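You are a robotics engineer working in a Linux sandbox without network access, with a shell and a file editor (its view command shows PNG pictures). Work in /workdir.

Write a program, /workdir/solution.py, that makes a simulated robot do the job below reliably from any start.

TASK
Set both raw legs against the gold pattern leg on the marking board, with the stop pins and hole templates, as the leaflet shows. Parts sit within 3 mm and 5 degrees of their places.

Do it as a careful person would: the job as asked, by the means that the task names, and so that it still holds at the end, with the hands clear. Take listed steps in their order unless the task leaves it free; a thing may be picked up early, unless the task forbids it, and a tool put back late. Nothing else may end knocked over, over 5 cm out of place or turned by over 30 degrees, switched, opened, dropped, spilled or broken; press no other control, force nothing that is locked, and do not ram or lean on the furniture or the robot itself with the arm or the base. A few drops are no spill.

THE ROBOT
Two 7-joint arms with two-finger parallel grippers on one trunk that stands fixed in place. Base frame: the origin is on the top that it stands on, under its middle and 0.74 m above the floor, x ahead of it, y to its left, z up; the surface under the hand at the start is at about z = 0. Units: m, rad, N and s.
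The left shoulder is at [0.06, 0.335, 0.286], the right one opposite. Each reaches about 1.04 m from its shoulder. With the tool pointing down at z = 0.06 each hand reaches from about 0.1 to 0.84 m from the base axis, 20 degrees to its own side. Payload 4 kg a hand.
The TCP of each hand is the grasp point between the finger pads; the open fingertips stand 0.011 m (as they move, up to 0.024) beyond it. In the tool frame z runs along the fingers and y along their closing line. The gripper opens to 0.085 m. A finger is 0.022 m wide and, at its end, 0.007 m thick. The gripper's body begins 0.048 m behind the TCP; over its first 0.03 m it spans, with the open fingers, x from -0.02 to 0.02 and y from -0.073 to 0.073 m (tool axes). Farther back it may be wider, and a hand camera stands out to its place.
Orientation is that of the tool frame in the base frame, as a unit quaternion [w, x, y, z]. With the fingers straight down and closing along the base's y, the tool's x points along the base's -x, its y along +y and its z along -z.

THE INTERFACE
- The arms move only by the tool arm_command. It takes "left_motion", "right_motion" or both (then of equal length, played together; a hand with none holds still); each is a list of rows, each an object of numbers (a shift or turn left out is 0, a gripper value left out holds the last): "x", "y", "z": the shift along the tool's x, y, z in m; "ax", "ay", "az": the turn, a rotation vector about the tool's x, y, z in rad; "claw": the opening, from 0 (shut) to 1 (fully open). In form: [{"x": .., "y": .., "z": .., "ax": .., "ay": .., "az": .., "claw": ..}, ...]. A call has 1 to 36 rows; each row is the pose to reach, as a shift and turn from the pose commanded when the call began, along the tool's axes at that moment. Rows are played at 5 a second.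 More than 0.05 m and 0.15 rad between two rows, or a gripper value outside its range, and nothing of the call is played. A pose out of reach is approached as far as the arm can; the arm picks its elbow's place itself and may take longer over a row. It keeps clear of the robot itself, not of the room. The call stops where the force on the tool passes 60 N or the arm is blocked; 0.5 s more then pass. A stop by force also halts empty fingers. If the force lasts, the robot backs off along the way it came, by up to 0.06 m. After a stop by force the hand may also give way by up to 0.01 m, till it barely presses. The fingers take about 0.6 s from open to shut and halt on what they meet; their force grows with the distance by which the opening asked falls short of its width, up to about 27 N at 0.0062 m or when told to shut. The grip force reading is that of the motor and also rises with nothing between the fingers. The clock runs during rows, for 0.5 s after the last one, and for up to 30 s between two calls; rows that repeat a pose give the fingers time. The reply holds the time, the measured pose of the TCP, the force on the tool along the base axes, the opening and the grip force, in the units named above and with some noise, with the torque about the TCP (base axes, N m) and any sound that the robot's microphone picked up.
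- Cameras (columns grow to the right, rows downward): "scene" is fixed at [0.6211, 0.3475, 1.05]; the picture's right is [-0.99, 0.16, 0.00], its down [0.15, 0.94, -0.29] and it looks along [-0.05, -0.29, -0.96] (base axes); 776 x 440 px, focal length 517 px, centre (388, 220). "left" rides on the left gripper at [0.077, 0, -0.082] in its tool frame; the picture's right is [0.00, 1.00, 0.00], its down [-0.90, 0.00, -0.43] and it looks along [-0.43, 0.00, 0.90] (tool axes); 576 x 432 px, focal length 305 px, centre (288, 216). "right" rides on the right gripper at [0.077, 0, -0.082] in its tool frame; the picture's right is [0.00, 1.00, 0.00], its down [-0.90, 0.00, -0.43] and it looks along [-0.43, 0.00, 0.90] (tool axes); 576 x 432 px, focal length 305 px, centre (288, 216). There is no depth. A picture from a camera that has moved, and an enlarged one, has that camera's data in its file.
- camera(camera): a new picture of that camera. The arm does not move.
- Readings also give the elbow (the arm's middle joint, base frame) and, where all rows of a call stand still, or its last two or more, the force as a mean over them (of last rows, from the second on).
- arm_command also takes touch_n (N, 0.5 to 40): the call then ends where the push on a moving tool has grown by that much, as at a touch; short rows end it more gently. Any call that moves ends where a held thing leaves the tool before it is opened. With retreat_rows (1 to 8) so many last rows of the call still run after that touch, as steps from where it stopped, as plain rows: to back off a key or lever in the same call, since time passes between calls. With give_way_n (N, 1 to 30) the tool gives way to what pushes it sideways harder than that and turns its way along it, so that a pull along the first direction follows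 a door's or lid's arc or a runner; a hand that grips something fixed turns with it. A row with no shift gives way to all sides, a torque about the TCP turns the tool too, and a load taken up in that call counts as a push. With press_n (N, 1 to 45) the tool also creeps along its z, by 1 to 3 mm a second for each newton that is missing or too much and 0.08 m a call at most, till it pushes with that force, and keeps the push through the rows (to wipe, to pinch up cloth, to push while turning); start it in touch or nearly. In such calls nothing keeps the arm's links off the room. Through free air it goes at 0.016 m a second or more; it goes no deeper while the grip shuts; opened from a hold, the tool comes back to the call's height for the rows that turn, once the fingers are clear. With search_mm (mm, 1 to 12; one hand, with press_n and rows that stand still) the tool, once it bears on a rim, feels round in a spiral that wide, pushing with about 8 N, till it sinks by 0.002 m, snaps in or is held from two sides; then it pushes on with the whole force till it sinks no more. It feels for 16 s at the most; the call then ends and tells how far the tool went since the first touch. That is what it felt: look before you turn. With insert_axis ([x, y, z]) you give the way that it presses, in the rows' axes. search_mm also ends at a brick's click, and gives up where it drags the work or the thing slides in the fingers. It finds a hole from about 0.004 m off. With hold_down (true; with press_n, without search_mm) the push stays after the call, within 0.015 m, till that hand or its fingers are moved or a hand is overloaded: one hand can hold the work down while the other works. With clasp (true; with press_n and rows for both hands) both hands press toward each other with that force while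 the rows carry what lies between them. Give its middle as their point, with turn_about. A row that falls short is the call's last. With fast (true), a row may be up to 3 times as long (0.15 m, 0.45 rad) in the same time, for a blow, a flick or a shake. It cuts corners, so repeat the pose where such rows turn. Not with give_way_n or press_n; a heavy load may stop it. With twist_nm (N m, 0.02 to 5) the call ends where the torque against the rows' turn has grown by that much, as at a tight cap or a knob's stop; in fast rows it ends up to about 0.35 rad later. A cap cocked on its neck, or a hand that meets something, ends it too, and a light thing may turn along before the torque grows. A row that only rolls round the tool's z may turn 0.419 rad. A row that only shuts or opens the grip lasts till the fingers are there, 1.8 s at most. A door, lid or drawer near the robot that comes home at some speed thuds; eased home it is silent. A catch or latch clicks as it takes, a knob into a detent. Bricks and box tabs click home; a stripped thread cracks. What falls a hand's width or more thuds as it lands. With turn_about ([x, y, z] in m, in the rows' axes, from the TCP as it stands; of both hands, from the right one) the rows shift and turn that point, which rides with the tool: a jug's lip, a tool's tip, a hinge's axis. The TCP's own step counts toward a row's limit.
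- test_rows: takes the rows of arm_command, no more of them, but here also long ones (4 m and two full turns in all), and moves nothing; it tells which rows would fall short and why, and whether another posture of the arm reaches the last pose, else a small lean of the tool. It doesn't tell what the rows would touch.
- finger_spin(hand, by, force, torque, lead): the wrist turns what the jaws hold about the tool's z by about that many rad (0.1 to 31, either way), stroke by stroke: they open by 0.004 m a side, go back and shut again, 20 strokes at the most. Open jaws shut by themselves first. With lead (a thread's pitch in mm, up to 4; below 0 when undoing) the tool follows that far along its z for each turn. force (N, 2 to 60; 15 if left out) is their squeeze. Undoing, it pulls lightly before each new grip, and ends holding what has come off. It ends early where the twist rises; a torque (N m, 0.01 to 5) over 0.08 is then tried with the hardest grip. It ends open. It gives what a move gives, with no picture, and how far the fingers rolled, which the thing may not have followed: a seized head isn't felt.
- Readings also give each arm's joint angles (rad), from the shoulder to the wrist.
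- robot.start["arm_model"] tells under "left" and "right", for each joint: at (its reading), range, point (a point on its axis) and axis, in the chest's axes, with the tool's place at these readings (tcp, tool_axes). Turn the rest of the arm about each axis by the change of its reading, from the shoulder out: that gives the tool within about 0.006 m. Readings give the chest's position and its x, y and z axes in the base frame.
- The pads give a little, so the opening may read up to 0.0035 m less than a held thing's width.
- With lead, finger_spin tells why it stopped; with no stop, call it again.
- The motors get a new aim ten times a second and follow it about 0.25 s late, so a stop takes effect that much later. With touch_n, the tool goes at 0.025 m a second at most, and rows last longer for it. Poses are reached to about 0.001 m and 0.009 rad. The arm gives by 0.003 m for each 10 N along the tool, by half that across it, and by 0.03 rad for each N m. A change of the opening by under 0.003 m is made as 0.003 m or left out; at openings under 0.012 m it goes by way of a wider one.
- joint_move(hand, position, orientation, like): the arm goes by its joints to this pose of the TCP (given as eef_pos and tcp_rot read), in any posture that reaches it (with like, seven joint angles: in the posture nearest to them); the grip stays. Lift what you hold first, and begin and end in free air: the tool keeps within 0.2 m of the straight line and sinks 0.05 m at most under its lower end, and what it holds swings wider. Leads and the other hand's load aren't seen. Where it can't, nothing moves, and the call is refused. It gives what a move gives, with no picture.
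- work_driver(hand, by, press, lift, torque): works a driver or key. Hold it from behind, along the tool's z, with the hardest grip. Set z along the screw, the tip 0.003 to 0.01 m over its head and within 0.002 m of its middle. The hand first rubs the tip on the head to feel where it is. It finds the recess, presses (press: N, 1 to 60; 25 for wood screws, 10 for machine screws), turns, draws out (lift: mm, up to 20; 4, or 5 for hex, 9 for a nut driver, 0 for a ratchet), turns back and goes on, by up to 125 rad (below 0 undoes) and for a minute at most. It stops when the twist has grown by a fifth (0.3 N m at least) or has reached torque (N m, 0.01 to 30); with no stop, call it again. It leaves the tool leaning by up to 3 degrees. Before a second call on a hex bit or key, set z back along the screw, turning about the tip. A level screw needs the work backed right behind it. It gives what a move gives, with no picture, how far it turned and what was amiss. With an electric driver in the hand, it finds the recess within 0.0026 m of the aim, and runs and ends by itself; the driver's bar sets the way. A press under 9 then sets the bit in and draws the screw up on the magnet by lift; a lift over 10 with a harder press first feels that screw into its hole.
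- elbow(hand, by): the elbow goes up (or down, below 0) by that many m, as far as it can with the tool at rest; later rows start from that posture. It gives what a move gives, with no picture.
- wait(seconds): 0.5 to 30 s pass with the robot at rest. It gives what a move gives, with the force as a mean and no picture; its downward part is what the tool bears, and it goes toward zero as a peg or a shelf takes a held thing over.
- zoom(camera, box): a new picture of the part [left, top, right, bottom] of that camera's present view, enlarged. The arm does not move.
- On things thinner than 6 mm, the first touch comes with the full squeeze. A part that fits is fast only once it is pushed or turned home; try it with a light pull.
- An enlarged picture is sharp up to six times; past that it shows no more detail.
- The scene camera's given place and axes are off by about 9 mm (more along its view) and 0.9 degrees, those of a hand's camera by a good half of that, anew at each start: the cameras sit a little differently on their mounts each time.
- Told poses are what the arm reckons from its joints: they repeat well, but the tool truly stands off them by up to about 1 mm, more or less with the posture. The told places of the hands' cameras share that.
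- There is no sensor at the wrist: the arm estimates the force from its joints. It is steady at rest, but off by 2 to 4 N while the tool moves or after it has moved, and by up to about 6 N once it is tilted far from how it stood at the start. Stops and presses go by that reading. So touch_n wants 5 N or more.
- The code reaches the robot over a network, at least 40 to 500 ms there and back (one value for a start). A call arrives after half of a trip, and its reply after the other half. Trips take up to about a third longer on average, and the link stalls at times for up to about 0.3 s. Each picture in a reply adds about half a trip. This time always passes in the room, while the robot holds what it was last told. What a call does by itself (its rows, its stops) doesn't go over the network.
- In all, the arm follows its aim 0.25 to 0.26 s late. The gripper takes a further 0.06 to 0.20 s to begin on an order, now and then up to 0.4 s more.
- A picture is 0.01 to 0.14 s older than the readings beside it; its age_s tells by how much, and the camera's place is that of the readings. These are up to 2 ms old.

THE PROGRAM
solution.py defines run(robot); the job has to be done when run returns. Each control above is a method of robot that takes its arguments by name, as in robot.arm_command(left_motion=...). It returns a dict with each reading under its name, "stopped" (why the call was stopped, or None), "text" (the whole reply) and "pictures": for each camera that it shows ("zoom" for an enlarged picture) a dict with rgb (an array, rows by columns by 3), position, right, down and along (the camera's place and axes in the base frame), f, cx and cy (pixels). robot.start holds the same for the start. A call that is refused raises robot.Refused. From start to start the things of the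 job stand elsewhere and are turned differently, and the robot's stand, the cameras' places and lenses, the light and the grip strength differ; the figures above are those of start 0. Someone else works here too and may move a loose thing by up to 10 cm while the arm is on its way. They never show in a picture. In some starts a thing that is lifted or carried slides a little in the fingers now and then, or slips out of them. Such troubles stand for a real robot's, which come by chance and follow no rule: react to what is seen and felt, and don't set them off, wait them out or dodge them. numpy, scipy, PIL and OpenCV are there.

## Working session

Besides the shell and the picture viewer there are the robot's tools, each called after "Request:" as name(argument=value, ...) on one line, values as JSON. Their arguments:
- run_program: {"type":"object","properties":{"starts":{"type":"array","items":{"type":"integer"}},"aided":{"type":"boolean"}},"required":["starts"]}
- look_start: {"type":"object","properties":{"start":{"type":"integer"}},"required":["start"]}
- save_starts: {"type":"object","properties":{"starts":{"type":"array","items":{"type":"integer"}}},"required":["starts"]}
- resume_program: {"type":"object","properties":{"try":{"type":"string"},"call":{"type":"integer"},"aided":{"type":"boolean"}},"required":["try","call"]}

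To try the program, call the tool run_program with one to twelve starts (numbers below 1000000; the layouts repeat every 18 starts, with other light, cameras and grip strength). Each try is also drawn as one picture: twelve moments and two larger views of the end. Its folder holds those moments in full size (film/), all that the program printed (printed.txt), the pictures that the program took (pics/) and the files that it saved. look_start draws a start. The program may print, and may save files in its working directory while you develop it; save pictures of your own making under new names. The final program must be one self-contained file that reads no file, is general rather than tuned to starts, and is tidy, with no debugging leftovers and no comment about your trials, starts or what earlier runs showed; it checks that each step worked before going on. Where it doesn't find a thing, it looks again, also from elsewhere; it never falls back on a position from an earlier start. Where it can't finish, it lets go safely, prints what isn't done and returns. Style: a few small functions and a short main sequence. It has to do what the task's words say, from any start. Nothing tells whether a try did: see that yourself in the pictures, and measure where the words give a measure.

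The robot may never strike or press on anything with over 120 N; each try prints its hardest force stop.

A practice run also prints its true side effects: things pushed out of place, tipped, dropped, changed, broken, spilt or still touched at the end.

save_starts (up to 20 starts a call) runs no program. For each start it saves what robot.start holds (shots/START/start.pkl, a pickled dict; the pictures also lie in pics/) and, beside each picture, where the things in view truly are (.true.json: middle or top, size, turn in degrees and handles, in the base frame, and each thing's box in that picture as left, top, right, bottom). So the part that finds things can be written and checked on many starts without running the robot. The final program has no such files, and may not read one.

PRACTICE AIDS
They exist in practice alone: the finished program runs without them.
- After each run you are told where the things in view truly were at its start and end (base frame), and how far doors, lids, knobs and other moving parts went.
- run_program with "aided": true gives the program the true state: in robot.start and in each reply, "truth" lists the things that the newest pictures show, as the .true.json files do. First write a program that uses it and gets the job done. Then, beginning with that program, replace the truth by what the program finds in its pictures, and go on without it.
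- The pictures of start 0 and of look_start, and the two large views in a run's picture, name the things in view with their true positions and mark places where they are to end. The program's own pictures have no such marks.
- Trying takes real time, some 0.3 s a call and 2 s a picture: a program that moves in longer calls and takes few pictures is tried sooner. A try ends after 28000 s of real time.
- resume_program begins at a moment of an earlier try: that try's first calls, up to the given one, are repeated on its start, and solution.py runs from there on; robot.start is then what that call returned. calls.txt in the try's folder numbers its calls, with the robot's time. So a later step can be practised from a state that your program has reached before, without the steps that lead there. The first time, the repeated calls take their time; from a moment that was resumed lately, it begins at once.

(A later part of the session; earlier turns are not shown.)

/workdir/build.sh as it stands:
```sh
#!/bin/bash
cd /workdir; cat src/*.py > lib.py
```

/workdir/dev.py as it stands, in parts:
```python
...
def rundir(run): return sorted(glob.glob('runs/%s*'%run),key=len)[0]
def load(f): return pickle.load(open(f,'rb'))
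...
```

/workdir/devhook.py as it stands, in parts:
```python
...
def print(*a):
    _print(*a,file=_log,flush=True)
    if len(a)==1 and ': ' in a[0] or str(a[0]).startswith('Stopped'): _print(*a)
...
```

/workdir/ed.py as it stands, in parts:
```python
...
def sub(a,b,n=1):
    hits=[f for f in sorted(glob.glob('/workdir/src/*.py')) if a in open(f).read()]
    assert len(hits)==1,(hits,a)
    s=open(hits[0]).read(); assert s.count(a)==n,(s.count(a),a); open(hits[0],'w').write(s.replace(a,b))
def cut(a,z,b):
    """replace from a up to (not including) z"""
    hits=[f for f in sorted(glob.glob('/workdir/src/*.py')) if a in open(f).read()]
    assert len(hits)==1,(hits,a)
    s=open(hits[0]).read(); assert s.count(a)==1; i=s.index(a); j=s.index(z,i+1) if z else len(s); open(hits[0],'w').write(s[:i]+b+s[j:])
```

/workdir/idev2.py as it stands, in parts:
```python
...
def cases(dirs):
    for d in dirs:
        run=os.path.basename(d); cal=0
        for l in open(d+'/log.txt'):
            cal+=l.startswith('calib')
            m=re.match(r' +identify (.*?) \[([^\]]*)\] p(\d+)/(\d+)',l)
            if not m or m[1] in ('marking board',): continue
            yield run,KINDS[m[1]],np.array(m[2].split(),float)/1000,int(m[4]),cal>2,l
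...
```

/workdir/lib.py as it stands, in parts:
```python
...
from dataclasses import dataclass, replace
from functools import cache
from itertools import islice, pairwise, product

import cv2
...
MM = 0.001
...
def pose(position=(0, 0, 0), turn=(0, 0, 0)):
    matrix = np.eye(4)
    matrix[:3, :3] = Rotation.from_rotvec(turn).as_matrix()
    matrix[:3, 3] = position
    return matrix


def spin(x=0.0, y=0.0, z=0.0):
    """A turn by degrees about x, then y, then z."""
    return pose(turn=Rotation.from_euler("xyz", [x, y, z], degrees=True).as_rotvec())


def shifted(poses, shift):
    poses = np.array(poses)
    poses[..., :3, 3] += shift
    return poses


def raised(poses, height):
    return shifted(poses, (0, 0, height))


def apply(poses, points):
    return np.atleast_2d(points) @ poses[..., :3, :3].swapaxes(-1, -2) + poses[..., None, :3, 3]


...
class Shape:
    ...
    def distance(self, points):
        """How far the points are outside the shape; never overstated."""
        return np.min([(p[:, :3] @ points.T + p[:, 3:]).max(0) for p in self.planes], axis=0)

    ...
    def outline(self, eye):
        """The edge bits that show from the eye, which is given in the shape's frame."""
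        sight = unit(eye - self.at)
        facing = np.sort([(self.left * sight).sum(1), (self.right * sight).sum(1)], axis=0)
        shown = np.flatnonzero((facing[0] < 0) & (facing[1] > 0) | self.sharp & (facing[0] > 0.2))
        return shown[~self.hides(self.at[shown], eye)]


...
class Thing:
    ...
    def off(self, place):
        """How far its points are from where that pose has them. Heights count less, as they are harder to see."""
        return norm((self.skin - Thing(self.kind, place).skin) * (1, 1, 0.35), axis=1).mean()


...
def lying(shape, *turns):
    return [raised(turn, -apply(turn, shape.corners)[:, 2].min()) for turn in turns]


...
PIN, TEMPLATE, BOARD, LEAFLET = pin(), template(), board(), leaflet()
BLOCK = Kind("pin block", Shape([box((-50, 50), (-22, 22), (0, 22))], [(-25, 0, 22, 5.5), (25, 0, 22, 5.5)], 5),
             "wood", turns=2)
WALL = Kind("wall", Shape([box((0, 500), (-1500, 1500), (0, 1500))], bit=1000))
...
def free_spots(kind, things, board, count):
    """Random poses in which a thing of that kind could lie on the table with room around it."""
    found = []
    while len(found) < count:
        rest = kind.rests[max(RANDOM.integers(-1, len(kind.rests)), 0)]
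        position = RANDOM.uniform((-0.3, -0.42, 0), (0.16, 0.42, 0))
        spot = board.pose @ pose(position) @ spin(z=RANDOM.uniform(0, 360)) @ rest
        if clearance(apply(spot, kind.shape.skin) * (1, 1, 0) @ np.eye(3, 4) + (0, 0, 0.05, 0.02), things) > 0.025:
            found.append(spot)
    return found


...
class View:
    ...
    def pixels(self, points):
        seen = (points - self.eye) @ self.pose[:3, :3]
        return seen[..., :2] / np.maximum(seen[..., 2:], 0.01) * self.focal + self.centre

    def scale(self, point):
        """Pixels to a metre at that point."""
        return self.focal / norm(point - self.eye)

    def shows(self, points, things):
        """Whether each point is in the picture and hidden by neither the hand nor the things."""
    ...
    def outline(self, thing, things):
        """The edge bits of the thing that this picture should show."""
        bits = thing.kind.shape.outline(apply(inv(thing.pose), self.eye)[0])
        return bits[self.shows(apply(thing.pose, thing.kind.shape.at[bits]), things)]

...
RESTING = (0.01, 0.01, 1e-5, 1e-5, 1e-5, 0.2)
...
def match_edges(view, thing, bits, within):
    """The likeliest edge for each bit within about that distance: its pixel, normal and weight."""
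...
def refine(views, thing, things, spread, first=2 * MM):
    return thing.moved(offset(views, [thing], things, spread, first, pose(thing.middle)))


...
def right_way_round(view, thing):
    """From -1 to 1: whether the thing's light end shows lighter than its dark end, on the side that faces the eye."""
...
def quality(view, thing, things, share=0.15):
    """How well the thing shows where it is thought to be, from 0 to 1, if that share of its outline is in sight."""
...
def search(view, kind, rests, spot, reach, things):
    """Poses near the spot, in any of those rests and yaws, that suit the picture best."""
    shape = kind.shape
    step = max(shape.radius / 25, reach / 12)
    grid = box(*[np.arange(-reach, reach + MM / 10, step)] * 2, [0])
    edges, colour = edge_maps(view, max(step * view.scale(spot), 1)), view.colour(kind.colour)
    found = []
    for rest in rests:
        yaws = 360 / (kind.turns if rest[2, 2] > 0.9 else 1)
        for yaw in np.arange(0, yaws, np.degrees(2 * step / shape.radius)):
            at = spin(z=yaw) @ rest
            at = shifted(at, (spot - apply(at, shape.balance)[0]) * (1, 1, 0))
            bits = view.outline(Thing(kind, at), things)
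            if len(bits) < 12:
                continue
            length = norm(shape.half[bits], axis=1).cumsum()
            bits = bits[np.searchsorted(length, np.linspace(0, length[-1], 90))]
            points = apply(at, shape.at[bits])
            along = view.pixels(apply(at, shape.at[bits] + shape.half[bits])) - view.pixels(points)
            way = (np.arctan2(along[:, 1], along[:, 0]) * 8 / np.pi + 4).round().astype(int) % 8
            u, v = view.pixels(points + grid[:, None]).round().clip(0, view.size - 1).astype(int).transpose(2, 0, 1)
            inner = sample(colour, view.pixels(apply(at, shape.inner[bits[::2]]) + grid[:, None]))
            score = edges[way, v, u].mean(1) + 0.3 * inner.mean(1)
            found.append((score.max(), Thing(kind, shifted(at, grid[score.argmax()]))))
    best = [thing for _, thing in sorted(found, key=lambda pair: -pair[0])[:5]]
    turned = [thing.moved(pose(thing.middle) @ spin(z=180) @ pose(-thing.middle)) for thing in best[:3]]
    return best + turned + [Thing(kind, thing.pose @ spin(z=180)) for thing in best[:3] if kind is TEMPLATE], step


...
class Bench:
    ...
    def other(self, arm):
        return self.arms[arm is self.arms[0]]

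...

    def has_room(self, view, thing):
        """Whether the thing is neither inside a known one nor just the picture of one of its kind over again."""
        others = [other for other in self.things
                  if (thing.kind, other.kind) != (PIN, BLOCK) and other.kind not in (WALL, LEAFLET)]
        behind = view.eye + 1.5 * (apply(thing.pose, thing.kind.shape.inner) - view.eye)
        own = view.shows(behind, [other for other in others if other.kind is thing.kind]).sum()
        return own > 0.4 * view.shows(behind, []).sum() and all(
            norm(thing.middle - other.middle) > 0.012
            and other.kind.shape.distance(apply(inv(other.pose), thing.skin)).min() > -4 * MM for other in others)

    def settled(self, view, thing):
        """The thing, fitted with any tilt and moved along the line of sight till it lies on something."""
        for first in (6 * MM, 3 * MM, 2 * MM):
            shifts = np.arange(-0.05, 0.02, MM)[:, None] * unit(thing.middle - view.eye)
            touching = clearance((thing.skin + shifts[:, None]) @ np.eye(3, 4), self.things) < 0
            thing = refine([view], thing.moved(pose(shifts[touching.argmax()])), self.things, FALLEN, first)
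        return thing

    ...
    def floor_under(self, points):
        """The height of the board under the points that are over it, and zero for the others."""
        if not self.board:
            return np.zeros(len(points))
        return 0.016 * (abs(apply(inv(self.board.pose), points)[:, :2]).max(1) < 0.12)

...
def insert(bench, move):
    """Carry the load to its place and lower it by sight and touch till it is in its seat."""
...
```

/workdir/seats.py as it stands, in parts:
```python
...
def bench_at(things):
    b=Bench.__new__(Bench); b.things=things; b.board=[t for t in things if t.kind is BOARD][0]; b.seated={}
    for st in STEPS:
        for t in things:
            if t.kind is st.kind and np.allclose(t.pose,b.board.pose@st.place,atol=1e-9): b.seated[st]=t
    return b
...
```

```bash
cd /workdir && cat src/70_job.py src/50_arm.py
```

```text
# ---------------------------------------------------------------- the job

HOVER = 22 * MM
PROBES = [(0, 0), (1.5, 0), (-1.5, 0), (0, 1.5), (0, -1.5), (3, 0), (-3, 0)]    # mm along and across the line of sight


def over(bench, step, goal, height, aside):
    """A pose so high over the rim of the step's seat at the goal, and so many of the step's biases aside."""
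    return shifted(raised(goal, step.kind.sink + height), bench.board.pose[:3, :3] @ step.bias * aside * MM)


def way_cost(bench, move, limit):
    """What it costs to carry the thing as the move says; infinite if there is no way within the limit."""
    shoulder, things = move.arm.shoulder, bench.besides(move.thing) + [move.arm.neighbour]
    load = Thing(move.thing.kind, inv(move.grip.pose))
    with suppress(Trouble):
        start = raised(lift_off(shoulder, move.tool, move.grip.width, things, load), LIFT)
        end = over(bench, move.step, move.goal, HOVER, 12) if move.step else raised(move.goal, LIFT)
        return find_way(shoulder, start, end @ move.grip.pose, move.grip.width, things, load, 15 * limit)[1] / 15
    return np.inf


def choose(bench, step):
    """The easiest move of a loose part to the step's place, or else to a spot where it can be taken anew."""
    goal, parts = bench.place_of(step).pose, [thing for thing in bench.loose() if thing.kind is step.kind]
    for aim, count in [(step, 0), (None, 60), (None, 200)]:
        spots, best, least = free_spots(step.kind, bench.things, bench.board, count), None, np.inf
        options = [replace(move, step=aim) for part in parts
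                   for move in islice(moves(bench.arms, part, goal, bench.besides(part), spots), 8)]
        for move in sorted(options, key=lambda move: move.cost):
            cost = move.cost + way_cost(bench, move, least - move.cost)
            if cost < least:
                best, least = move, cost
        if best:
            return best
        for move in options:
            move.arm.tried.append(move.goal @ move.grip.pose)
    bench.things = [thing for thing in bench.things if thing not in parts]
    raise Trouble(f"no {step.kind.name} can be brought to its place")


def approach(bench, move):
    move.arm.tried.append(move.tool)
    bench.park(bench.other(move.arm))
    move.arm.set_gap(move.grip.width + FINGER_ROOM)
    bench.travel(move.arm, move.tool @ BACK_OFF)


def take(bench, move):
    """Close in on the thing in stages, looking at it before each, and grip it."""
    arm, thing = move.arm, move.thing
    bench.things.remove(thing)
    for ahead in (pose((0, 0, -0.035)), np.eye(4)):
        if not bench.locate(arm.pictures(thing), thing):
            raise Trouble(f"the {thing.kind.name} is not where it was")
        arm.slide(move.tool @ ahead, 0.005, touch_n=10)
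        if difference(arm.tool, move.tool @ ahead)[0] > 3.5 * MM:
            raise Trouble(f"the fingers did not get to the {thing.kind.name}")
    arm.set_gap(0)
    if abs(arm.gap - move.grip.width) > 4.5 * MM:
        raise Trouble(f"the fingers missed the {thing.kind.name}")
    arm.load = thing.moved(inv(arm.tool))


def lift(bench, move):
    """Take up the load's weight, draw it in if it stands too far out for the arm's strength, and raise it."""
    arm = move.arm
    start = lift_off(arm.shoulder, arm.tool, arm.gap, bench.things, arm.load)
    move.thing.pose = start @ arm.load.pose
    corners = [arm.tool, raised(arm.tool, 8 * MM), raised(start, 8 * MM), raised(start, LIFT)]
    if not arm.follow(np.vstack([between(a, b, 0.006, 0.05) for a, b in pairwise(corners)])):
        raise Trouble(f"the {move.thing.kind.name} did not come up")


def sight_load(bench, arm, goal):
    """Measure how the load sits in the fingers, as it may have slid or turned; return the pictures if they show it."""
    held = arm.load.moved(arm.tool)
    views = arm.pictures(held, Thing(held.kind, goal))
    held, mark = best_fit(views, held, bench.things, HELD, arm.tool)
    if mark > SURE:
        arm.load = held.moved(inv(arm.tool))
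        return views


def insert(bench, move):
    """Carry the load to its place and lower it by sight and touch till it is in its seat."""
    arm, sink = move.arm, move.step.kind.sink

    def seen_goal():
        views = sight_load(bench, arm, move.goal)
        if not views:
            raise Trouble(f"the {move.step.name} does not sit in the fingers as it should")
        return bench.drift(views, arm.load.moved(arm.tool)) @ move.goal

    def lower(goal, height, aside, pace):
        arm.slide(over(bench, move.step, goal, height, aside) @ inv(arm.load.pose), pace, touch_n=15)

    bench.travel(arm, over(bench, move.step, move.goal, HOVER, 12) @ inv(arm.load.pose))
    across = arm.tool[:3, 1] * (1, 1, 0)
    for probe in np.array(PROBES) * MM @ [np.cross(across, (0, 0, 1)), across]:
        lower(seen_goal(), 8 * MM, 6, 0.005)
        goal = seen_goal()
        for stage in [(3.5 * MM, 6, 0.003), (3.5 * MM, 1, 0.003), (-4 * MM - sink, 1, 0.002)]:
            lower(shifted(goal, probe), *stage)
        if (arm.tool @ arm.load.pose)[2, 3] < goal[2, 3] + 3 * MM + sink / 5:
            sight_load(bench, arm, goal)
            if arm.load.moved(arm.tool).off(goal) < 4 * MM:
                return
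        lower(goal, 12 * MM, 1, 0.005)
    raise Trouble(f"the {move.step.name} does not go down")


def hover(bench, arm, goal):
    """Bring the load level just over a free spot."""
    bench.travel(arm, raised(goal, LIFT) @ inv(arm.load.pose))
    sight_load(bench, arm, goal)
    arm.slide(raised(goal, 8 * MM) @ inv(arm.load.pose), 0.005, touch_n=10)


def touch_down(arm):
    height = arm.load.moved(arm.tool).skin[:, 2].min()
    arm.slide(raised(arm.tool, -height - 8 * MM), 0.002, touch_n=10)


def put_back(bench, move):
    """Set down what the hand still holds, where it came from if there is a way."""
    arm = move.arm
    with suppress(Trouble):
        if arm.load:
            arm.set_gap(0)
            hover(bench, arm, move.thing.pose)
    with suppress(Trouble):
        if arm.load:
            touch_down(arm)


def let_go(move):
    """Open the fingers and draw them back; return the part as it was last between them."""
    arm = move.arm
    part = arm.load.moved(arm.tool) if arm.load else Thing(move.thing.kind, arm.tool @ inv(move.grip.pose))
    arm.load = None
    arm.set_gap(move.grip.width + FINGER_ROOM)
    arm.slide(arm.tool @ BACK_OFF, 0.008)
    return part


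def carry_out(bench, move):
    """Take the part, put it down and see what came of it."""
    arm, step = move.arm, move.step
    approach(bench, move)
    try:
        take(bench, move)
        lift(bench, move)
        if step:
            insert(bench, move)
        else:
            hover(bench, arm, move.goal)
            touch_down(arm)
    except Trouble as trouble:
        print(f"Trying again: {trouble}")
        put_back(bench, move)
        step = None
    part = let_go(move)
    if not step:
        bench.find_anew(arm, part)
        return
    bench.seat(step)
    if not bench.sight_seat(arm, arm.picture(), step)[1]:
        bench.inspect()


def work_on(bench, step):
    """Look where the parts are now, and move one toward the step's place."""
    nearest = min((thing.middle for thing in bench.loose() if thing.kind is step.kind), default=bench.board.middle,
                  key=lambda middle: norm(middle - bench.board.middle))
    bench.survey((2 * nearest + bench.board.middle) / 3)
    if step not in bench.seated:
        carry_out(bench, choose(bench, step))


def do_steps(bench):
    """Work through the steps in order, till a look from above shows all parts in their seats."""
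    turns = dict.fromkeys(STEPS, 20)
    while bench.to_do():
        step = bench.to_do()[0]
        if not turns[step]:
            raise Trouble(f"the {step.name} could not be seated")
        turns[step] -= 1
        try:
            work_on(bench, step)
            if not bench.to_do():
                bench.inspect()
        except Trouble as trouble:
            print(f"Trying again: {trouble}")


def run(robot):
    """Find the board and the parts, seat the parts in the leaflet's order, and take the hands away."""
    bench = Bench(robot)
    try:
        bench.find_board()
        for arm in bench.arms:
            bench.calibrate(arm, 0.43)
        bench.survey(apply(bench.board.pose, (0.25, 0, 0))[0])
        for arm in bench.arms:
            with suppress(Trouble):
                bench.calibrate(arm, 0.16)
        do_steps(bench)
    except Trouble as trouble:
        print(f"Stopped: {trouble}. Not done:", ", ".join(step.name for step in bench.to_do()))
    for arm in bench.arms:
        with suppress(Trouble):
            bench.park(arm)


# ---------------------------------------------------------------- one arm

class Arm:
    def __init__(self, robot, side):
        self.robot, self.side = robot, side
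        points = np.array(robot.start["arm_model"][side]["point"]) + robot.start["chest position"]
        self.shoulder = np.r_[points[0, :2], points[1, 2]]
        self.mount, self.wood = np.eye(4), wood_tone(robot.start["pictures"][side]["rgb"])
        self.load = None            # what the fingers hold, with its pose in the tool frame
        self.tried = []             # the tool poses of its grips since a part was last seated; others are preferred
        self.neighbour = None       # the other arm where it parks
        self.board_views, self.parked = [], False
        self.read(robot.start)

    def read(self, reply):
        turn = Rotation.from_quat(np.roll(reply[f"{self.side}_tcp_rot"], -1)).as_rotvec()
        self.tool = pose(reply[f"{self.side}_eef_pos"], turn)
        self.gap, self.elbow = reply[f"{self.side}_finger_gap"], np.array(reply[f"{self.side}_elbow"])

    def call(self, control, **arguments):
        """Use a control of the robot; tell whether it ran to its end."""
        try:
            reply = control(**arguments)
        except self.robot.Refused:
            return False
        self.read(reply)
        self.parked = False
        return not reply["stopped"]

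    def play(self, rows, **options):
        """Play the rows and check that the load is still there; tell whether nothing stopped the hand."""
        gap = self.gap
        arrived = self.call(self.robot.arm_command, **{f"{self.side}_motion": rows}, **options)
        if self.load and self.gap < max(gap, 0.008) - 4 * MM:
            name, self.load = self.load.kind.name, None
            raise Trouble(f"the {name} slipped out of the fingers")
        return arrived

    def follow(self, way, **options):
        """Go through the poses and come to rest, with the elbow kept up; tell whether nothing stopped the hand."""
        for part in np.array_split(way, len(way) // (14 if self.load else 8) + 1):
            if not self.load and min(self.tool[2, 3], *part[:, 2, 3]) > ALOFT and self.swing(part[-1]):
                continue
            steps = inv(self.tool) @ np.vstack([part, part[[-1, -1]]])
            rows = [dict(zip(("x", "y", "z", "ax", "ay", "az"), map(float, np.r_[step[:3, 3], turn_of(step)])))
                    for step in steps]
            if not self.play(rows, **options):
                return False
            if not options and norm(self.elbow - posture(self.shoulder, self.tool[None])[1]) > 0.06:
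                self.call(self.robot.elbow, hand=self.side, by=0.3)
        return True

    def slide(self, goal, step=0.01, **options):
        return self.follow(between(self.tool, goal, step, 0.05), **options)

    def set_gap(self, gap):
        self.play([{"claw": float(np.clip(gap / 0.085, 0, 1))}] * 3)

    def swing(self, tool):
        """Bring the arm by its joints, in free air, to that pose in the posture that the plans count on."""
        signs = (-1, 1, 1, 1, 1, 1, 1) if self.side == "left" else (1, 1, -1, 1, -1, 1, -1)
        like = posture(self.shoulder, tool[None])[0][0] * signs
        turn = np.roll(Rotation.from_matrix(tool[:3, :3]).as_quat(), 1)
        return self.call(self.robot.joint_move, hand=self.side, position=tool[:3, 3].tolist(),
                         orientation=turn.tolist(), like=like.tolist())

    def view_of(self, picture):
        return View(picture, self.mount, self.wood, Thing(hand_in_view(round(self.gap, 3)), self.tool))

    def picture(self):
        return self.view_of(self.robot.camera(camera=self.side)["pictures"][self.side])

    def close_up(self, view, points, spare):
        """An enlarged picture of those points of the view, with so much to spare around them."""
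        pixels, spare = view.pixels(points).clip(0, view.size), spare * view.scale(points.mean(0))
        low, high = pixels.min(0) - spare, pixels.max(0) + spare
        half = view.size / 2 * np.clip(((high - low) / view.size).max(), 1 / 6, 1)
        middle = ((low + high) / 2).clip(half, view.size - half)
        frame = np.r_[middle - half, middle + half].round().astype(int).tolist()
        return self.view_of(self.robot.zoom(camera=self.side, box=frame)["pictures"]["zoom"])

    def pictures(self, *things):
        """The whole view, and a close one of the lower parts of the things."""
        view = self.picture()
        return [view, self.close_up(view, lower_parts(*things), 0.012)]
```

```bash
cd /workdir && cat idrun.sh idev2.py idrep.py; sed -n 1,60p idshow.py
```

```text
#!/bin/bash
cd /workdir; ./build.sh; t=$1; shift
OMP_NUM_THREADS=1 python3 idev2.py 0 $t "$@" & OMP_NUM_THREADS=1 python3 idev2.py 1 $t "$@"; wait
"""python3 idev2.py part tag [kinds]: replay all identify calls with the current lib"""
from seats import *
class Arm0:
    def __init__(s,v): s.v=v
    def close_up(s,*a): return s.v
def cases(dirs):
    for d in dirs:
        run=os.path.basename(d); cal=0
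        for l in open(d+'/log.txt'):
            cal+=l.startswith('calib')
            m=re.match(r' +identify (.*?) \[([^\]]*)\] p(\d+)/(\d+)',l)
            if not m or m[1] in ('marking board',): continue
            yield run,KINDS[m[1]],np.array(m[2].split(),float)/1000,int(m[4]),cal>2,l
def one(run,kind,spot,n,thorough):
    d=rundir(run); v,th=rec(run,n); b=bench_at(th); b.thorough=thorough
    T=[t for t in load('%s/p%03d.pk'%(d,n))['truth'] or [] if t['name']==kind.name and 'centre' in t]
    T=[t for t in T if all(norm(o.middle-t['centre'])>0.012 for o in th if o.kind is kind)]
    px=[norm(v.pixels(np.array(t['centre'])*(1,1,.6))-v.pixels(spot))/v.scale(spot) for t in T]
    there=bool(px) and min(px)<kind.shape.radius*0.9
    rests=[pose((0,0,0.008))] if kind is PIN and 0.029<spot[2]<0.0305 else kind.rests
    x=b.identify(Arm0(v),v,kind,spot,rests)
    r='none' if x is None else 'true' if T and min(norm(x.middle-t['centre']) for t in T)<(0.011 if kind is not LEAFLET else .03) else 'false'
    return there,r,x and quality(v,x,b.things,0.5),x,v,b
if __name__=='__main__':
    out={}
    for run,kind,spot,n,thorough,l in cases(sorted(glob.glob('runs/02[89]_*')+glob.glob('runs/03[12]_*'))[int(sys.argv[1])::2]):
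        if len(sys.argv)>3 and not any(k in kind.name for k in sys.argv[3:]): continue
        t=time.process_time(); out[run,n]=(kind.name,)+one(run,kind,spot,n,thorough)[:3]+(time.process_time()-t,)
    pickle.dump(out,open('id_%s_%s.pk'%(sys.argv[2],sys.argv[1]),'wb'))
import pickle,sys,collections,numpy as np
def L(t):
    d={}
    for k in '01': d.update(pickle.load(open('id_%s_%s.pk'%(t,k),'rb')))
    return d
D=[L(t) for t in sys.argv[1:]]
for t,d in zip(sys.argv[1:],D):
    print(t)
    for k in sorted({v[0] for v in d.values()}):
        V=[v for v in d.values() if v[0]==k]; c=collections.Counter(v[2] if v[2]!='none' else 'missed' if v[1] else 'none' for v in V)
        print('  %-17s'%k,dict(sorted(c.items())),'true q',np.round(np.percentile([v[3] for v in V if v[2]=='true'],[0,5,20,50]),2),'false q',np.round(sorted(v[3] for v in V if v[2]=='false'),2),'%.1fs'%np.mean([v[4] for v in V]))
if len(D)==2:
    for k in D[1]:
        if k in D[0] and D[0][k][2]!=D[1][k][2]: print(k,D[0][k][0],D[0][k][2],'->',D[1][k][2])
from idev2 import *
tag,kind,what=sys.argv[1:4]
D={}
for k in '01': D.update(pickle.load(open('id_%s_%s.pk'%(tag,k),'rb')))
sel=[k for k,v in D.items() if kind in v[0] and (v[2] if v[2]!='none' else 'missed' if v[1] else 'none') in what.split(',')]
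C={(c[0],c[3]):c for c in cases([rundir(r) for r in sorted({k[0] for k in sel})])}
ims=[]
for k in sel[:24]:
    run,kd,spot,n,th,l=C[k]; there,r,q,x,v,b=one(run,kd,spot,n,th)
    im=draw(v,v.rgb,[x] if x else [],b.things); p=v.pixels(spot).astype(int); cv2.circle(im,tuple(map(int,p)),5,(255,0,255),2)
    im=cv2.resize(im,(384,288),interpolation=cv2.INTER_AREA)
    ims.append(txt(im,'%s p%d %s %s'%(run[:3]+'_'+run[9:],n,'%.2f'%q if q else 'none','T' if th else '')))
mont('v/a.png',ims,4)
```

```bash
cd /workdir && cat ed.py && cat > /tmp/e1.py <<'EOF'
import sys; sys.path.insert(0,'/workdir')
from ed import *
sub('''            found.append((score.max(), Thing(kind, shifted(at, grid[score.argmax()]))))
    best = [thing for _, thing in sorted(found, key=lambda pair: -pair[0])[:5]]
''','''            elsewhere = score - (norm(grid - grid[score.argmax()], axis=1) < 3 * step)
            found += [(score[i], Thing(kind, shifted(at, grid[i]))) for i in (score.argmax(), elsewhere.argmax())]
    best = []
    for _, thing in sorted(found, key=lambda pair: -pair[0]):
        if len(best) < 7 and all(thing.off(other.pose) > 2 * step for other in best):
            best.append(thing)
''')
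EOF
python3 /tmp/e1.py && (time ./idrun.sh nms "raw leg" "gold") 2>&1 | tail -4; python3 idrep.py base nms
```

```text
import glob
def sub(a,b,n=1):
    hits=[f for f in sorted(glob.glob('/workdir/src/*.py')) if a in open(f).read()]
    assert len(hits)==1,(hits,a)
    s=open(hits[0]).read(); assert s.count(a)==n,(s.count(a),a); open(hits[0],'w').write(s.replace(a,b))
def cut(a,z,b):
    """replace from a up to (not including) z"""
    hits=[f for f in sorted(glob.glob('/workdir/src/*.py')) if a in open(f).read()]
    assert len(hits)==1,(hits,a)
    s=open(hits[0]).read(); assert s.count(a)==1; i=s.index(a); j=s.index(z,i+1) if z else len(s); open(hits[0],'w').write(s[:i]+b+s[j:])

real	4m41.346s
user	6m56.990s
sys	0m3.626s
base
  gold pattern leg  {'missed': 3, 'none': 1, 'true': 50} true q [0.55 0.58 0.68 0.75] false q [] 1.6s
  hole template     {'missed': 4, 'none': 7, 'true': 131} true q [0.69 0.77 0.82 0.87] false q [] 2.1s
  leaflet           {'missed': 3, 'none': 3, 'true': 35} true q [0.5  0.63 0.78 0.87] false q [] 0.4s
  pin block         {'false': 16, 'missed': 1, 'none': 153, 'true': 20} true q [0.57 0.57 0.59 0.71] false q [0.48 0.53 0.58 0.58 0.6  0.6  0.61 0.62 0.62 0.64 0.64 0.65 0.65 0.65
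 0.7  0.77] 0.4s
  raw leg           {'false': 5, 'missed': 14, 'none': 83, 'true': 103} true q [0.58 0.61 0.66 0.73] false q [0.6  0.62 0.63 0.64 0.76] 1.5s
  stop pin          {'false': 15, 'missed': 5, 'none': 449, 'true': 85} true q [0.5  0.58 0.61 0.64] false q [0.45 0.47 0.47 0.49 0.51 0.51 0.51 0.52 0.52 0.53 0.53 0.53 0.55 0.57
 0.58] 0.4s
nms
  gold pattern leg  {'false': 1, 'missed': 3, 'none': 1, 'true': 49} true q [0.54 0.58 0.67 0.76] false q [0.59] 1.6s
  raw leg           {'false': 6, 'missed': 11, 'none': 82, 'true': 106} true q [0.58 0.61 0.66 0.73] false q [0.61 0.62 0.64 0.65 0.72 0.75] 1.6s
('028_start36', 46) raw leg none -> true
('028_start36', 54) raw leg false -> none
('028_start45', 13) gold pattern leg true -> false
('029_start54', 37) raw leg none -> true
('032_start87', 94) raw leg none -> false
('032_start92', 38) raw leg none -> true
('032_start90', 105) raw leg none -> false
```

```bash
cd /workdir && python3 idshow.py nms "leg" false,missed
```

```text
(no output)
```

View /workdir/v/a.png

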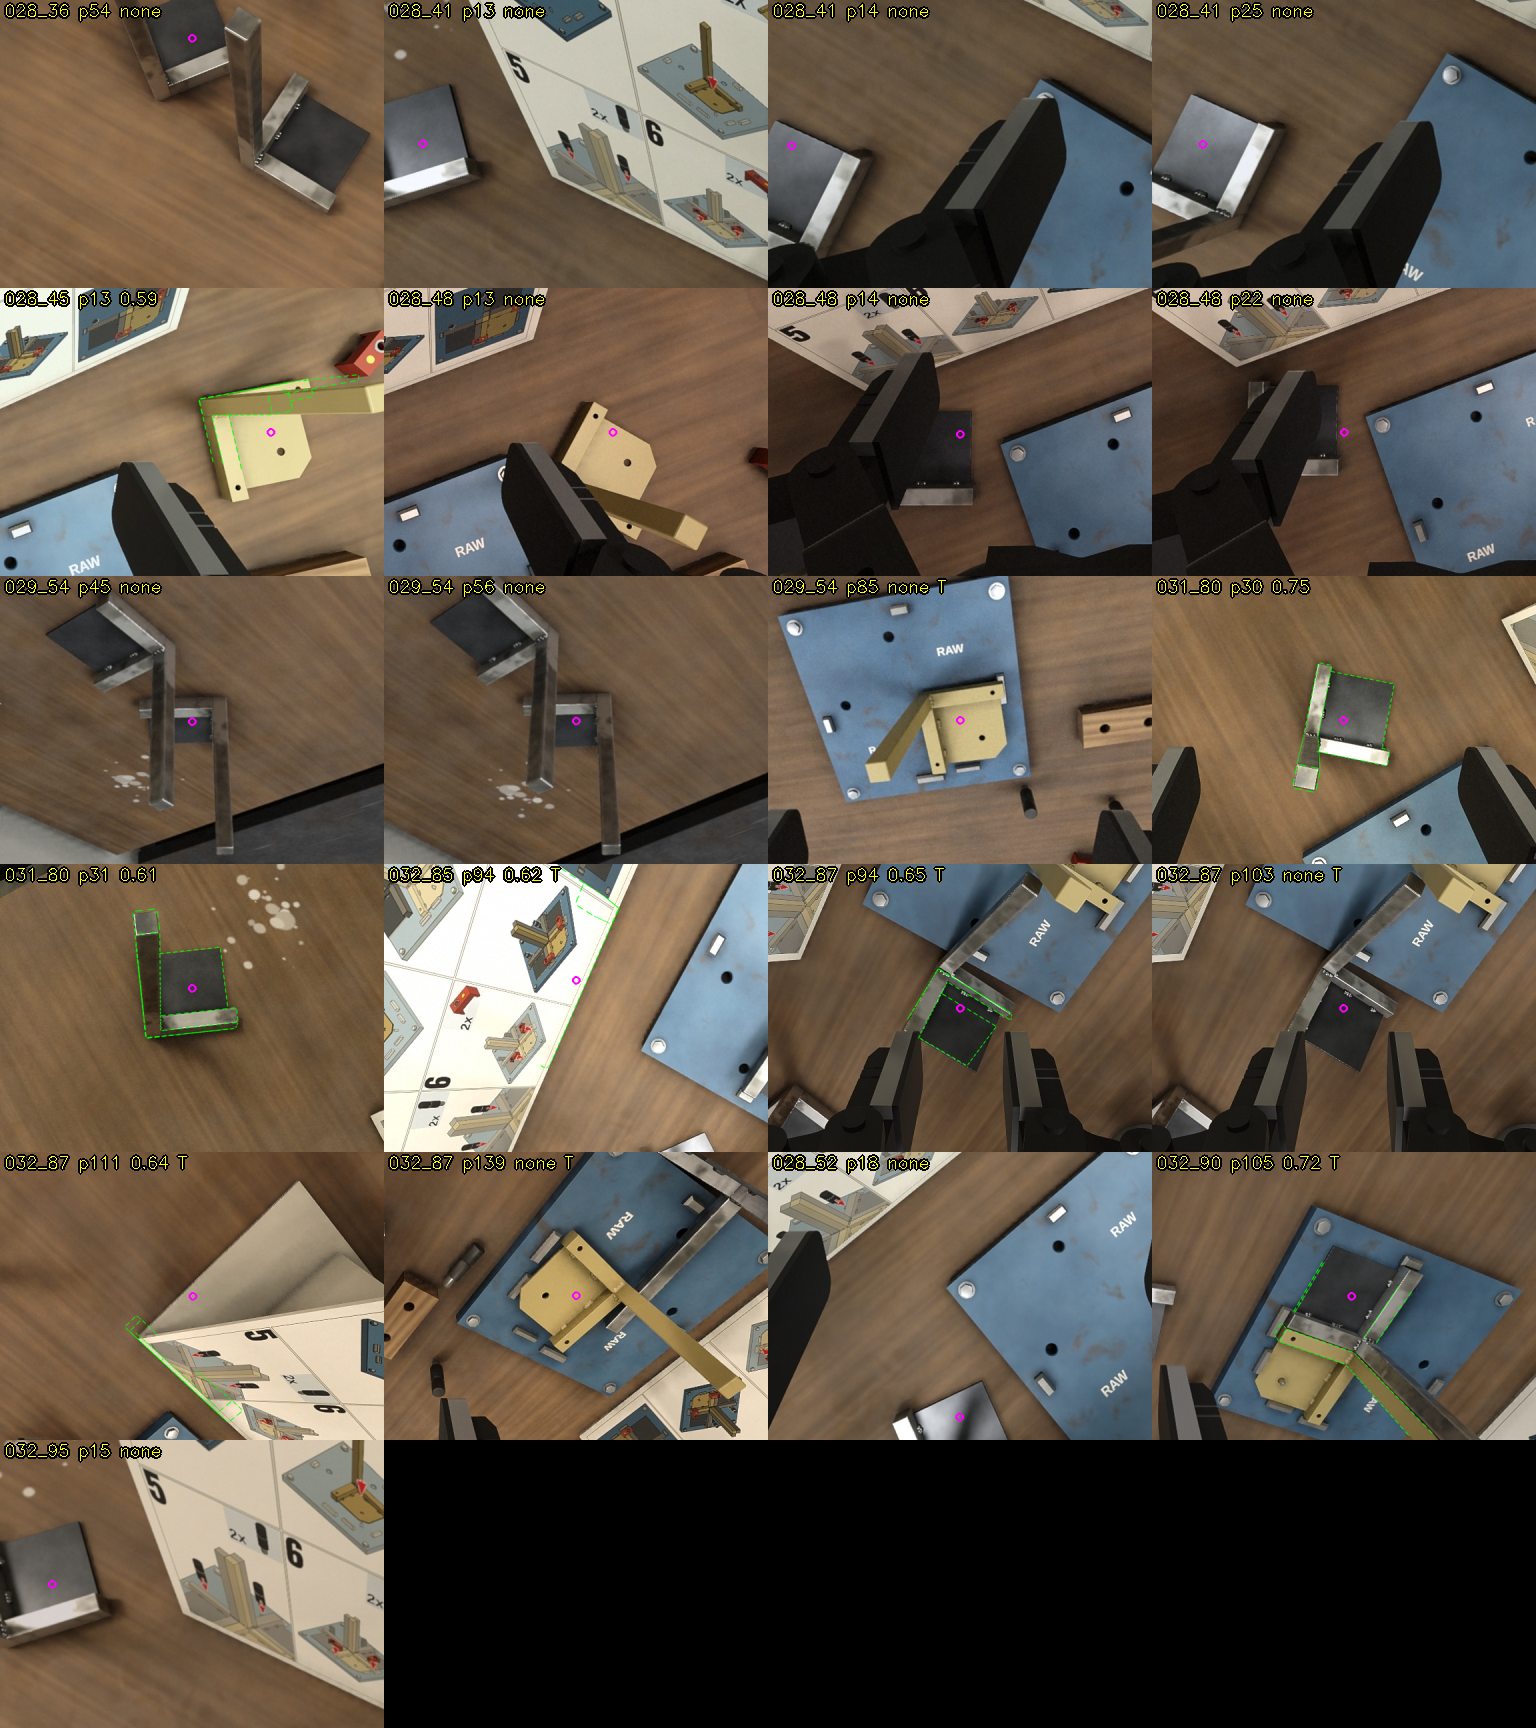

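```bash
cd /workdir && rm -rf src && cp -r src_ok032 src && cat > /tmp/e2.py <<'EOF'
import sys; sys.path.insert(0,'/workdir')
from ed import *
sub('''    found = []
    for rest in rests:
''','''    firsts, seconds = {}, {}
    for rest in rests:
''')
sub('''            found.append((score.max(), Thing(kind, shifted(at, grid[score.argmax()]))))
    best = [thing for _, thing in sorted(found, key=lambda pair: -pair[0])[:5]]
''','''            elsewhere = score - (norm(grid - grid[score.argmax()], axis=1) < 3 * step)
            for found, marks in [(firsts, score), (seconds, elsewhere)]:
                found[Thing(kind, shifted(at, grid[marks.argmax()]))] = marks.max()
    best = nlargest(5, firsts, firsts.get) + nlargest(3, seconds, seconds.get)
''')
sub('''from functools import cache
''','''from functools import cache
from heapq import nlargest
''')
cut('''    def has_room(self, view, thing):''','''    def settled(''','''    def has_room(self, view, thing):
        """Whether the thing is neither inside a known one nor just the picture of one of its kind over again."""
        def inside(other):
            deep = other.kind.shape.distance(apply(inv(other.pose), thing.skin)) < -4 * MM
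            return deep.mean() > 0.2 * (other.kind is LEAFLET) or norm(thing.middle - other.middle) < 0.012

        others = [other for other in self.things if (thing.kind, other.kind) != (PIN, BLOCK) and other.kind is not WALL]
        behind = view.eye + 1.5 * (apply(thing.pose, thing.kind.shape.inner) - view.eye)
        own = view.shows(behind, [other for other in others if other.kind is thing.kind]).sum()
        return own > 0.4 * view.shows(behind, []).sum() and not any(map(inside, others))

''')
EOF
python3 /tmp/e2.py && ./build.sh && cat > lean1.py <<'EOF'
from idev2 import *
import time
def leans(shape,tilts,azis):
    return lying(shape,*[spin(z=a)@spin(x=t)@spin(z=-a) for t in tilts for a in azis])
C={(c[0],c[3]):c for c in cases([rundir('032_start87')])}
for n in (94,103):
    run,kd,spot,n,th,l=C['032_start87',n]
    d=rundir(run); v,things=rec(run,n); b=bench_at(things); b.thorough=True
    T=[t for t in load('%s/p%03d.pk'%(d,n))['truth'] or [] if t['name']==kd.name and 'centre' in t]
    print(n,[ (np.round(t['centre'],3)) for t in T], [o.kind.name for o in things])
    for tilts,azis in [((25,45,65),(0,-45,-90)),((30,55),(0,-45,-90)),((20,35,50,65),(0,-22,-45,-68,-90))]:
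        t0=time.process_time()
        L=leans(kd.shape,tilts,azis)
        c,step=search(v,kd,L,spot,0.012+kd.shape.radius/3,b.things)
        F=[b.settled(v,t) for t in c]
        print(tilts,azis,[(round(quality(v,t,b.things,.5),2),b.has_room(v,t),int(np.degrees(np.arccos(t.pose[2,2]))),int(1000*min(norm(t.middle-x['centre']) for x in T))) for t in F],round(time.process_time()-t0,1))
EOF
OMP_NUM_THREADS=1 python3 lean1.py
```

```text
94 [array([ 0.317, -0.14 ,  0.093]), array([0.418, 0.194, 0.089])] ["robot's stand", 'marking board', 'wall', 'leaflet', 'hole template', 'hole template', 'raw leg', 'stop pin', 'stop pin', 'pin block', 'gold pattern leg']
(25, 45, 65) (0, -45, -90) [(np.float64(0.21), True, 61, 62), (np.float64(0.4), True, 48, 28), (np.float64(0.56), True, 20, 106), (np.float64(0.11), True, 61, 106), (np.float64(0.51), True, 45, 6), (np.float64(0.33), True, 21, 79), (np.float64(0.22), True, 59, 54), (np.float64(0.56), True, 20, 106), (0.0, False, 65, 142), (np.float64(0.04), True, 43, 120), (np.float64(0.06), True, 25, 110)] 4.7
(30, 55) (0, -45, -90) [(np.float64(0.28), True, 55, 62), (np.float64(0.43), True, 55, 44), (np.float64(0.54), True, 29, 31), (np.float64(0.56), True, 20, 106), (np.float64(0.45), True, 58, 110), (np.float64(0.49), True, 53, 9), (np.float64(0.35), True, 30, 82), (np.float64(0.47), True, 56, 98), (np.float64(0.04), True, 55, 128), (np.float64(0.04), True, 56, 93), (np.float64(0.08), True, 32, 37)] 3.3
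(20, 35, 50, 65) (0, -22, -45, -68, -90) [(np.float64(0.37), True, 48, 28), (np.float64(0.21), True, 61, 62), (np.float64(0.44), True, 18, 52), (np.float64(0.41), True, 51, 40), (np.float64(0.57), True, 19, 103), (np.float64(0.44), True, 21, 45), (np.float64(0.33), True, 18, 74), (np.float64(0.48), True, 20, 51), (np.float64(0.04), True, 52, 105), (0.0, False, 65, 142), (np.float64(0.03), True, 21, 48)] 9.5
103 [array([ 0.317, -0.14 ,  0.093]), array([0.418, 0.194, 0.089])] ["robot's stand", 'marking board', 'wall', 'leaflet', 'hole template', 'hole template', 'raw leg', 'stop pin', 'stop pin', 'pin block', 'gold pattern leg']
(25, 45, 65) (0, -45, -90) [(np.float64(0.19), True, 64, 80), (np.float64(0.5), True, 45, 7), (np.float64(0.54), True, 21, 107), (np.float64(0.11), True, 58, 104), (np.float64(0.33), True, 25, 79), (np.float64(0.35), True, 25, 81), (np.float64(0.47), True, 49, 15), (np.float64(0.28), True, 62, 57), (0.0, False, 67, 141), (np.float64(0.03), True, 47, 120), (np.float64(0.06), True, 24, 111)] 4.6
(30, 55) (0, -45, -90) [(np.float64(0.23), True, 55, 66), (np.float64(0.21), True, 56, 61), (np.float64(0.52), True, 29, 31), (np.float64(0.54), True, 21, 107), (np.float64(0.35), True, 29, 81), (np.float64(0.5), True, 53, 10), (np.float64(0.35), True, 29, 81), (np.float64(0.35), True, 29, 81), (np.float64(0.05), True, 56, 79), (np.float64(0.04), True, 57, 90), (np.float64(0.14), True, 27, 34)] 3.1
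(20, 35, 50, 65) (0, -22, -45, -68, -90) [(np.float64(0.36), True, 48, 29), (np.float64(0.19), True, 64, 80), (np.float64(0.38), True, 51, 40), (np.float64(0.43), True, 18, 52), (np.float64(0.56), True, 17, 100), (np.float64(0.47), True, 21, 45), (np.float64(0.32), True, 21, 78), (np.float64(0.47), True, 19, 51), (np.float64(0.02), True, 51, 109), (0.0, False, 67, 141), (np.float64(0.03), True, 49, 93)] 9.2
```

```bash
cd /workdir && cat > idev3.py <<'EOF'
"""python3 idev3.py part tag [kinds]: store all fitted candidates with features"""
from idev2 import *
def feats(b,v,kind,spot,rests,T):
    reach=0.012+kind.shape.radius/3
    floor=b.floor_under(spot[None])[0]*(rests is kind.rests)
    c,step=search(v,kind,raised(rests,floor),spot,reach,b.things)
    fitted=[refine([v],t,b.things,RESTING,step) for t in c]
    fallen=[b.settled(v,t) for t in fitted if b.thorough]
    out=[]
    for i,t in enumerate(fitted+fallen):
        sh=kind.shape; bits=v.outline(t,b.things); full=sh.outline(apply(inv(t.pose),v.eye)[0])
        L=lambda bits: norm(np.subtract(*v.pixels(apply(t.pose,sh.at[bits]+sh.half[bits]*[[[-1]],[[1]]]))),axis=1)/v.scale(t.middle)
        q=quality(v,t,b.things,0.1)
        ex=0
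        if len(bits)>3:
            _,_,merit,length=match_edges(v,t,bits,0.5*MM); ex=(merit*L(bits)).sum()
        out.append(dict(i=i%len(fitted),fallen=t in fallen,q=q,share=len(bits)/max(len(full),1),ex=ex,room=b.has_room(v,t),rw=right_way_round(v,t),pose=t.pose,
            err=min([norm(t.middle-x['centre']) for x in T],default=1),post=(sh.owner[bits]==0).sum()/max((sh.owner[full]==0).sum(),1)))
    return out
if __name__=='__main__':
    out={}
    for run,kind,spot,n,thorough,l in cases(sorted(glob.glob('runs/02[89]_*')+glob.glob('runs/03[12]_*'))[int(sys.argv[1])::2]):
        if len(sys.argv)>3 and not any(k in kind.name for k in sys.argv[3:]): continue
        d=rundir(run); v,th=rec(run,n); b=bench_at(th); b.thorough=thorough
        T=[t for t in load('%s/p%03d.pk'%(d,n))['truth'] or [] if t['name']==kind.name and 'centre' in t]
        rests=[pose((0,0,0.008))] if kind is PIN and 0.029<spot[2]<0.0305 else kind.rests
        out[run,n]=(kind.name,feats(b,v,kind,spot,rests,T))
    pickle.dump(out,open('f_%s_%s.pk'%(sys.argv[2],sys.argv[1]),'wb'))
EOF
(OMP_NUM_THREADS=1 python3 idev3.py 0 a leg pin templ leaflet > f0.txt 2>&1 & OMP_NUM_THREADS=1 python3 idev3.py 1 a leg pin templ leaflet > f1.txt 2>&1; wait); cat f0.txt f1.txt
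```

```text
Still running in the background as job /tmp/bash_jobs.1000/7a36ecba8ff8 (pid 10240).
```

```bash
cd /workdir; ls /tmp/bash_jobs.1000/7a36ecba8ff8; cat /tmp/bash_jobs.1000/7a36ecba8ff8/rc 2>/dev/null; pgrep -af idev3; ls -la f_a_* 2>/dev/null; cat f0.txt f1.txt; diff -r src src_ok032 | head -60
```

```text
pid
rc
stderr
stdout
waiter
0
-rw-r--r-- 1 agent agent 2378416 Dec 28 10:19 f_a_0.pk
-rw-r--r-- 1 agent agent 2187599 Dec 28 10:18 f_a_1.pk
diff -r src/10_geometry.py src_ok032/10_geometry.py
9d8
< from heapq import nlargest
diff -r src/40_vision.py src_ok032/40_vision.py
216c216
<     firsts, seconds = {}, {}
---
>     found = []
233,236c233,234
<             elsewhere = score - (norm(grid - grid[score.argmax()], axis=1) < 3 * step)
<             for found, marks in [(firsts, score), (seconds, elsewhere)]:
<                 found[Thing(kind, shifted(at, grid[marks.argmax()]))] = marks.max()
<     best = nlargest(5, firsts, firsts.get) + nlargest(3, seconds, seconds.get)
---
>             found.append((score.max(), Thing(kind, shifted(at, grid[score.argmax()]))))
>     best = [thing for _, thing in sorted(found, key=lambda pair: -pair[0])[:5]]
diff -r src/60_bench.py src_ok032/60_bench.py
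76,80c76,77
<         def inside(other):
<             deep = other.kind.shape.distance(apply(inv(other.pose), thing.skin)) < -4 * MM
<             return deep.mean() > 0.2 * (other.kind is LEAFLET) or norm(thing.middle - other.middle) < 0.012
< 
<         others = [other for other in self.things if (thing.kind, other.kind) != (PIN, BLOCK) and other.kind is not WALL]
---
>         others = [other for other in self.things
>                   if (thing.kind, other.kind) != (PIN, BLOCK) and other.kind not in (WALL, LEAFLET)]
83c80,82
<         return own > 0.4 * view.shows(behind, []).sum() and not any(map(inside, others))
---
>         return own > 0.4 * view.shows(behind, []).sum() and all(
>             norm(thing.middle - other.middle) > 0.012
>             and other.kind.shape.distance(apply(inv(other.pose), thing.skin)).min() > -4 * MM for other in others)
```

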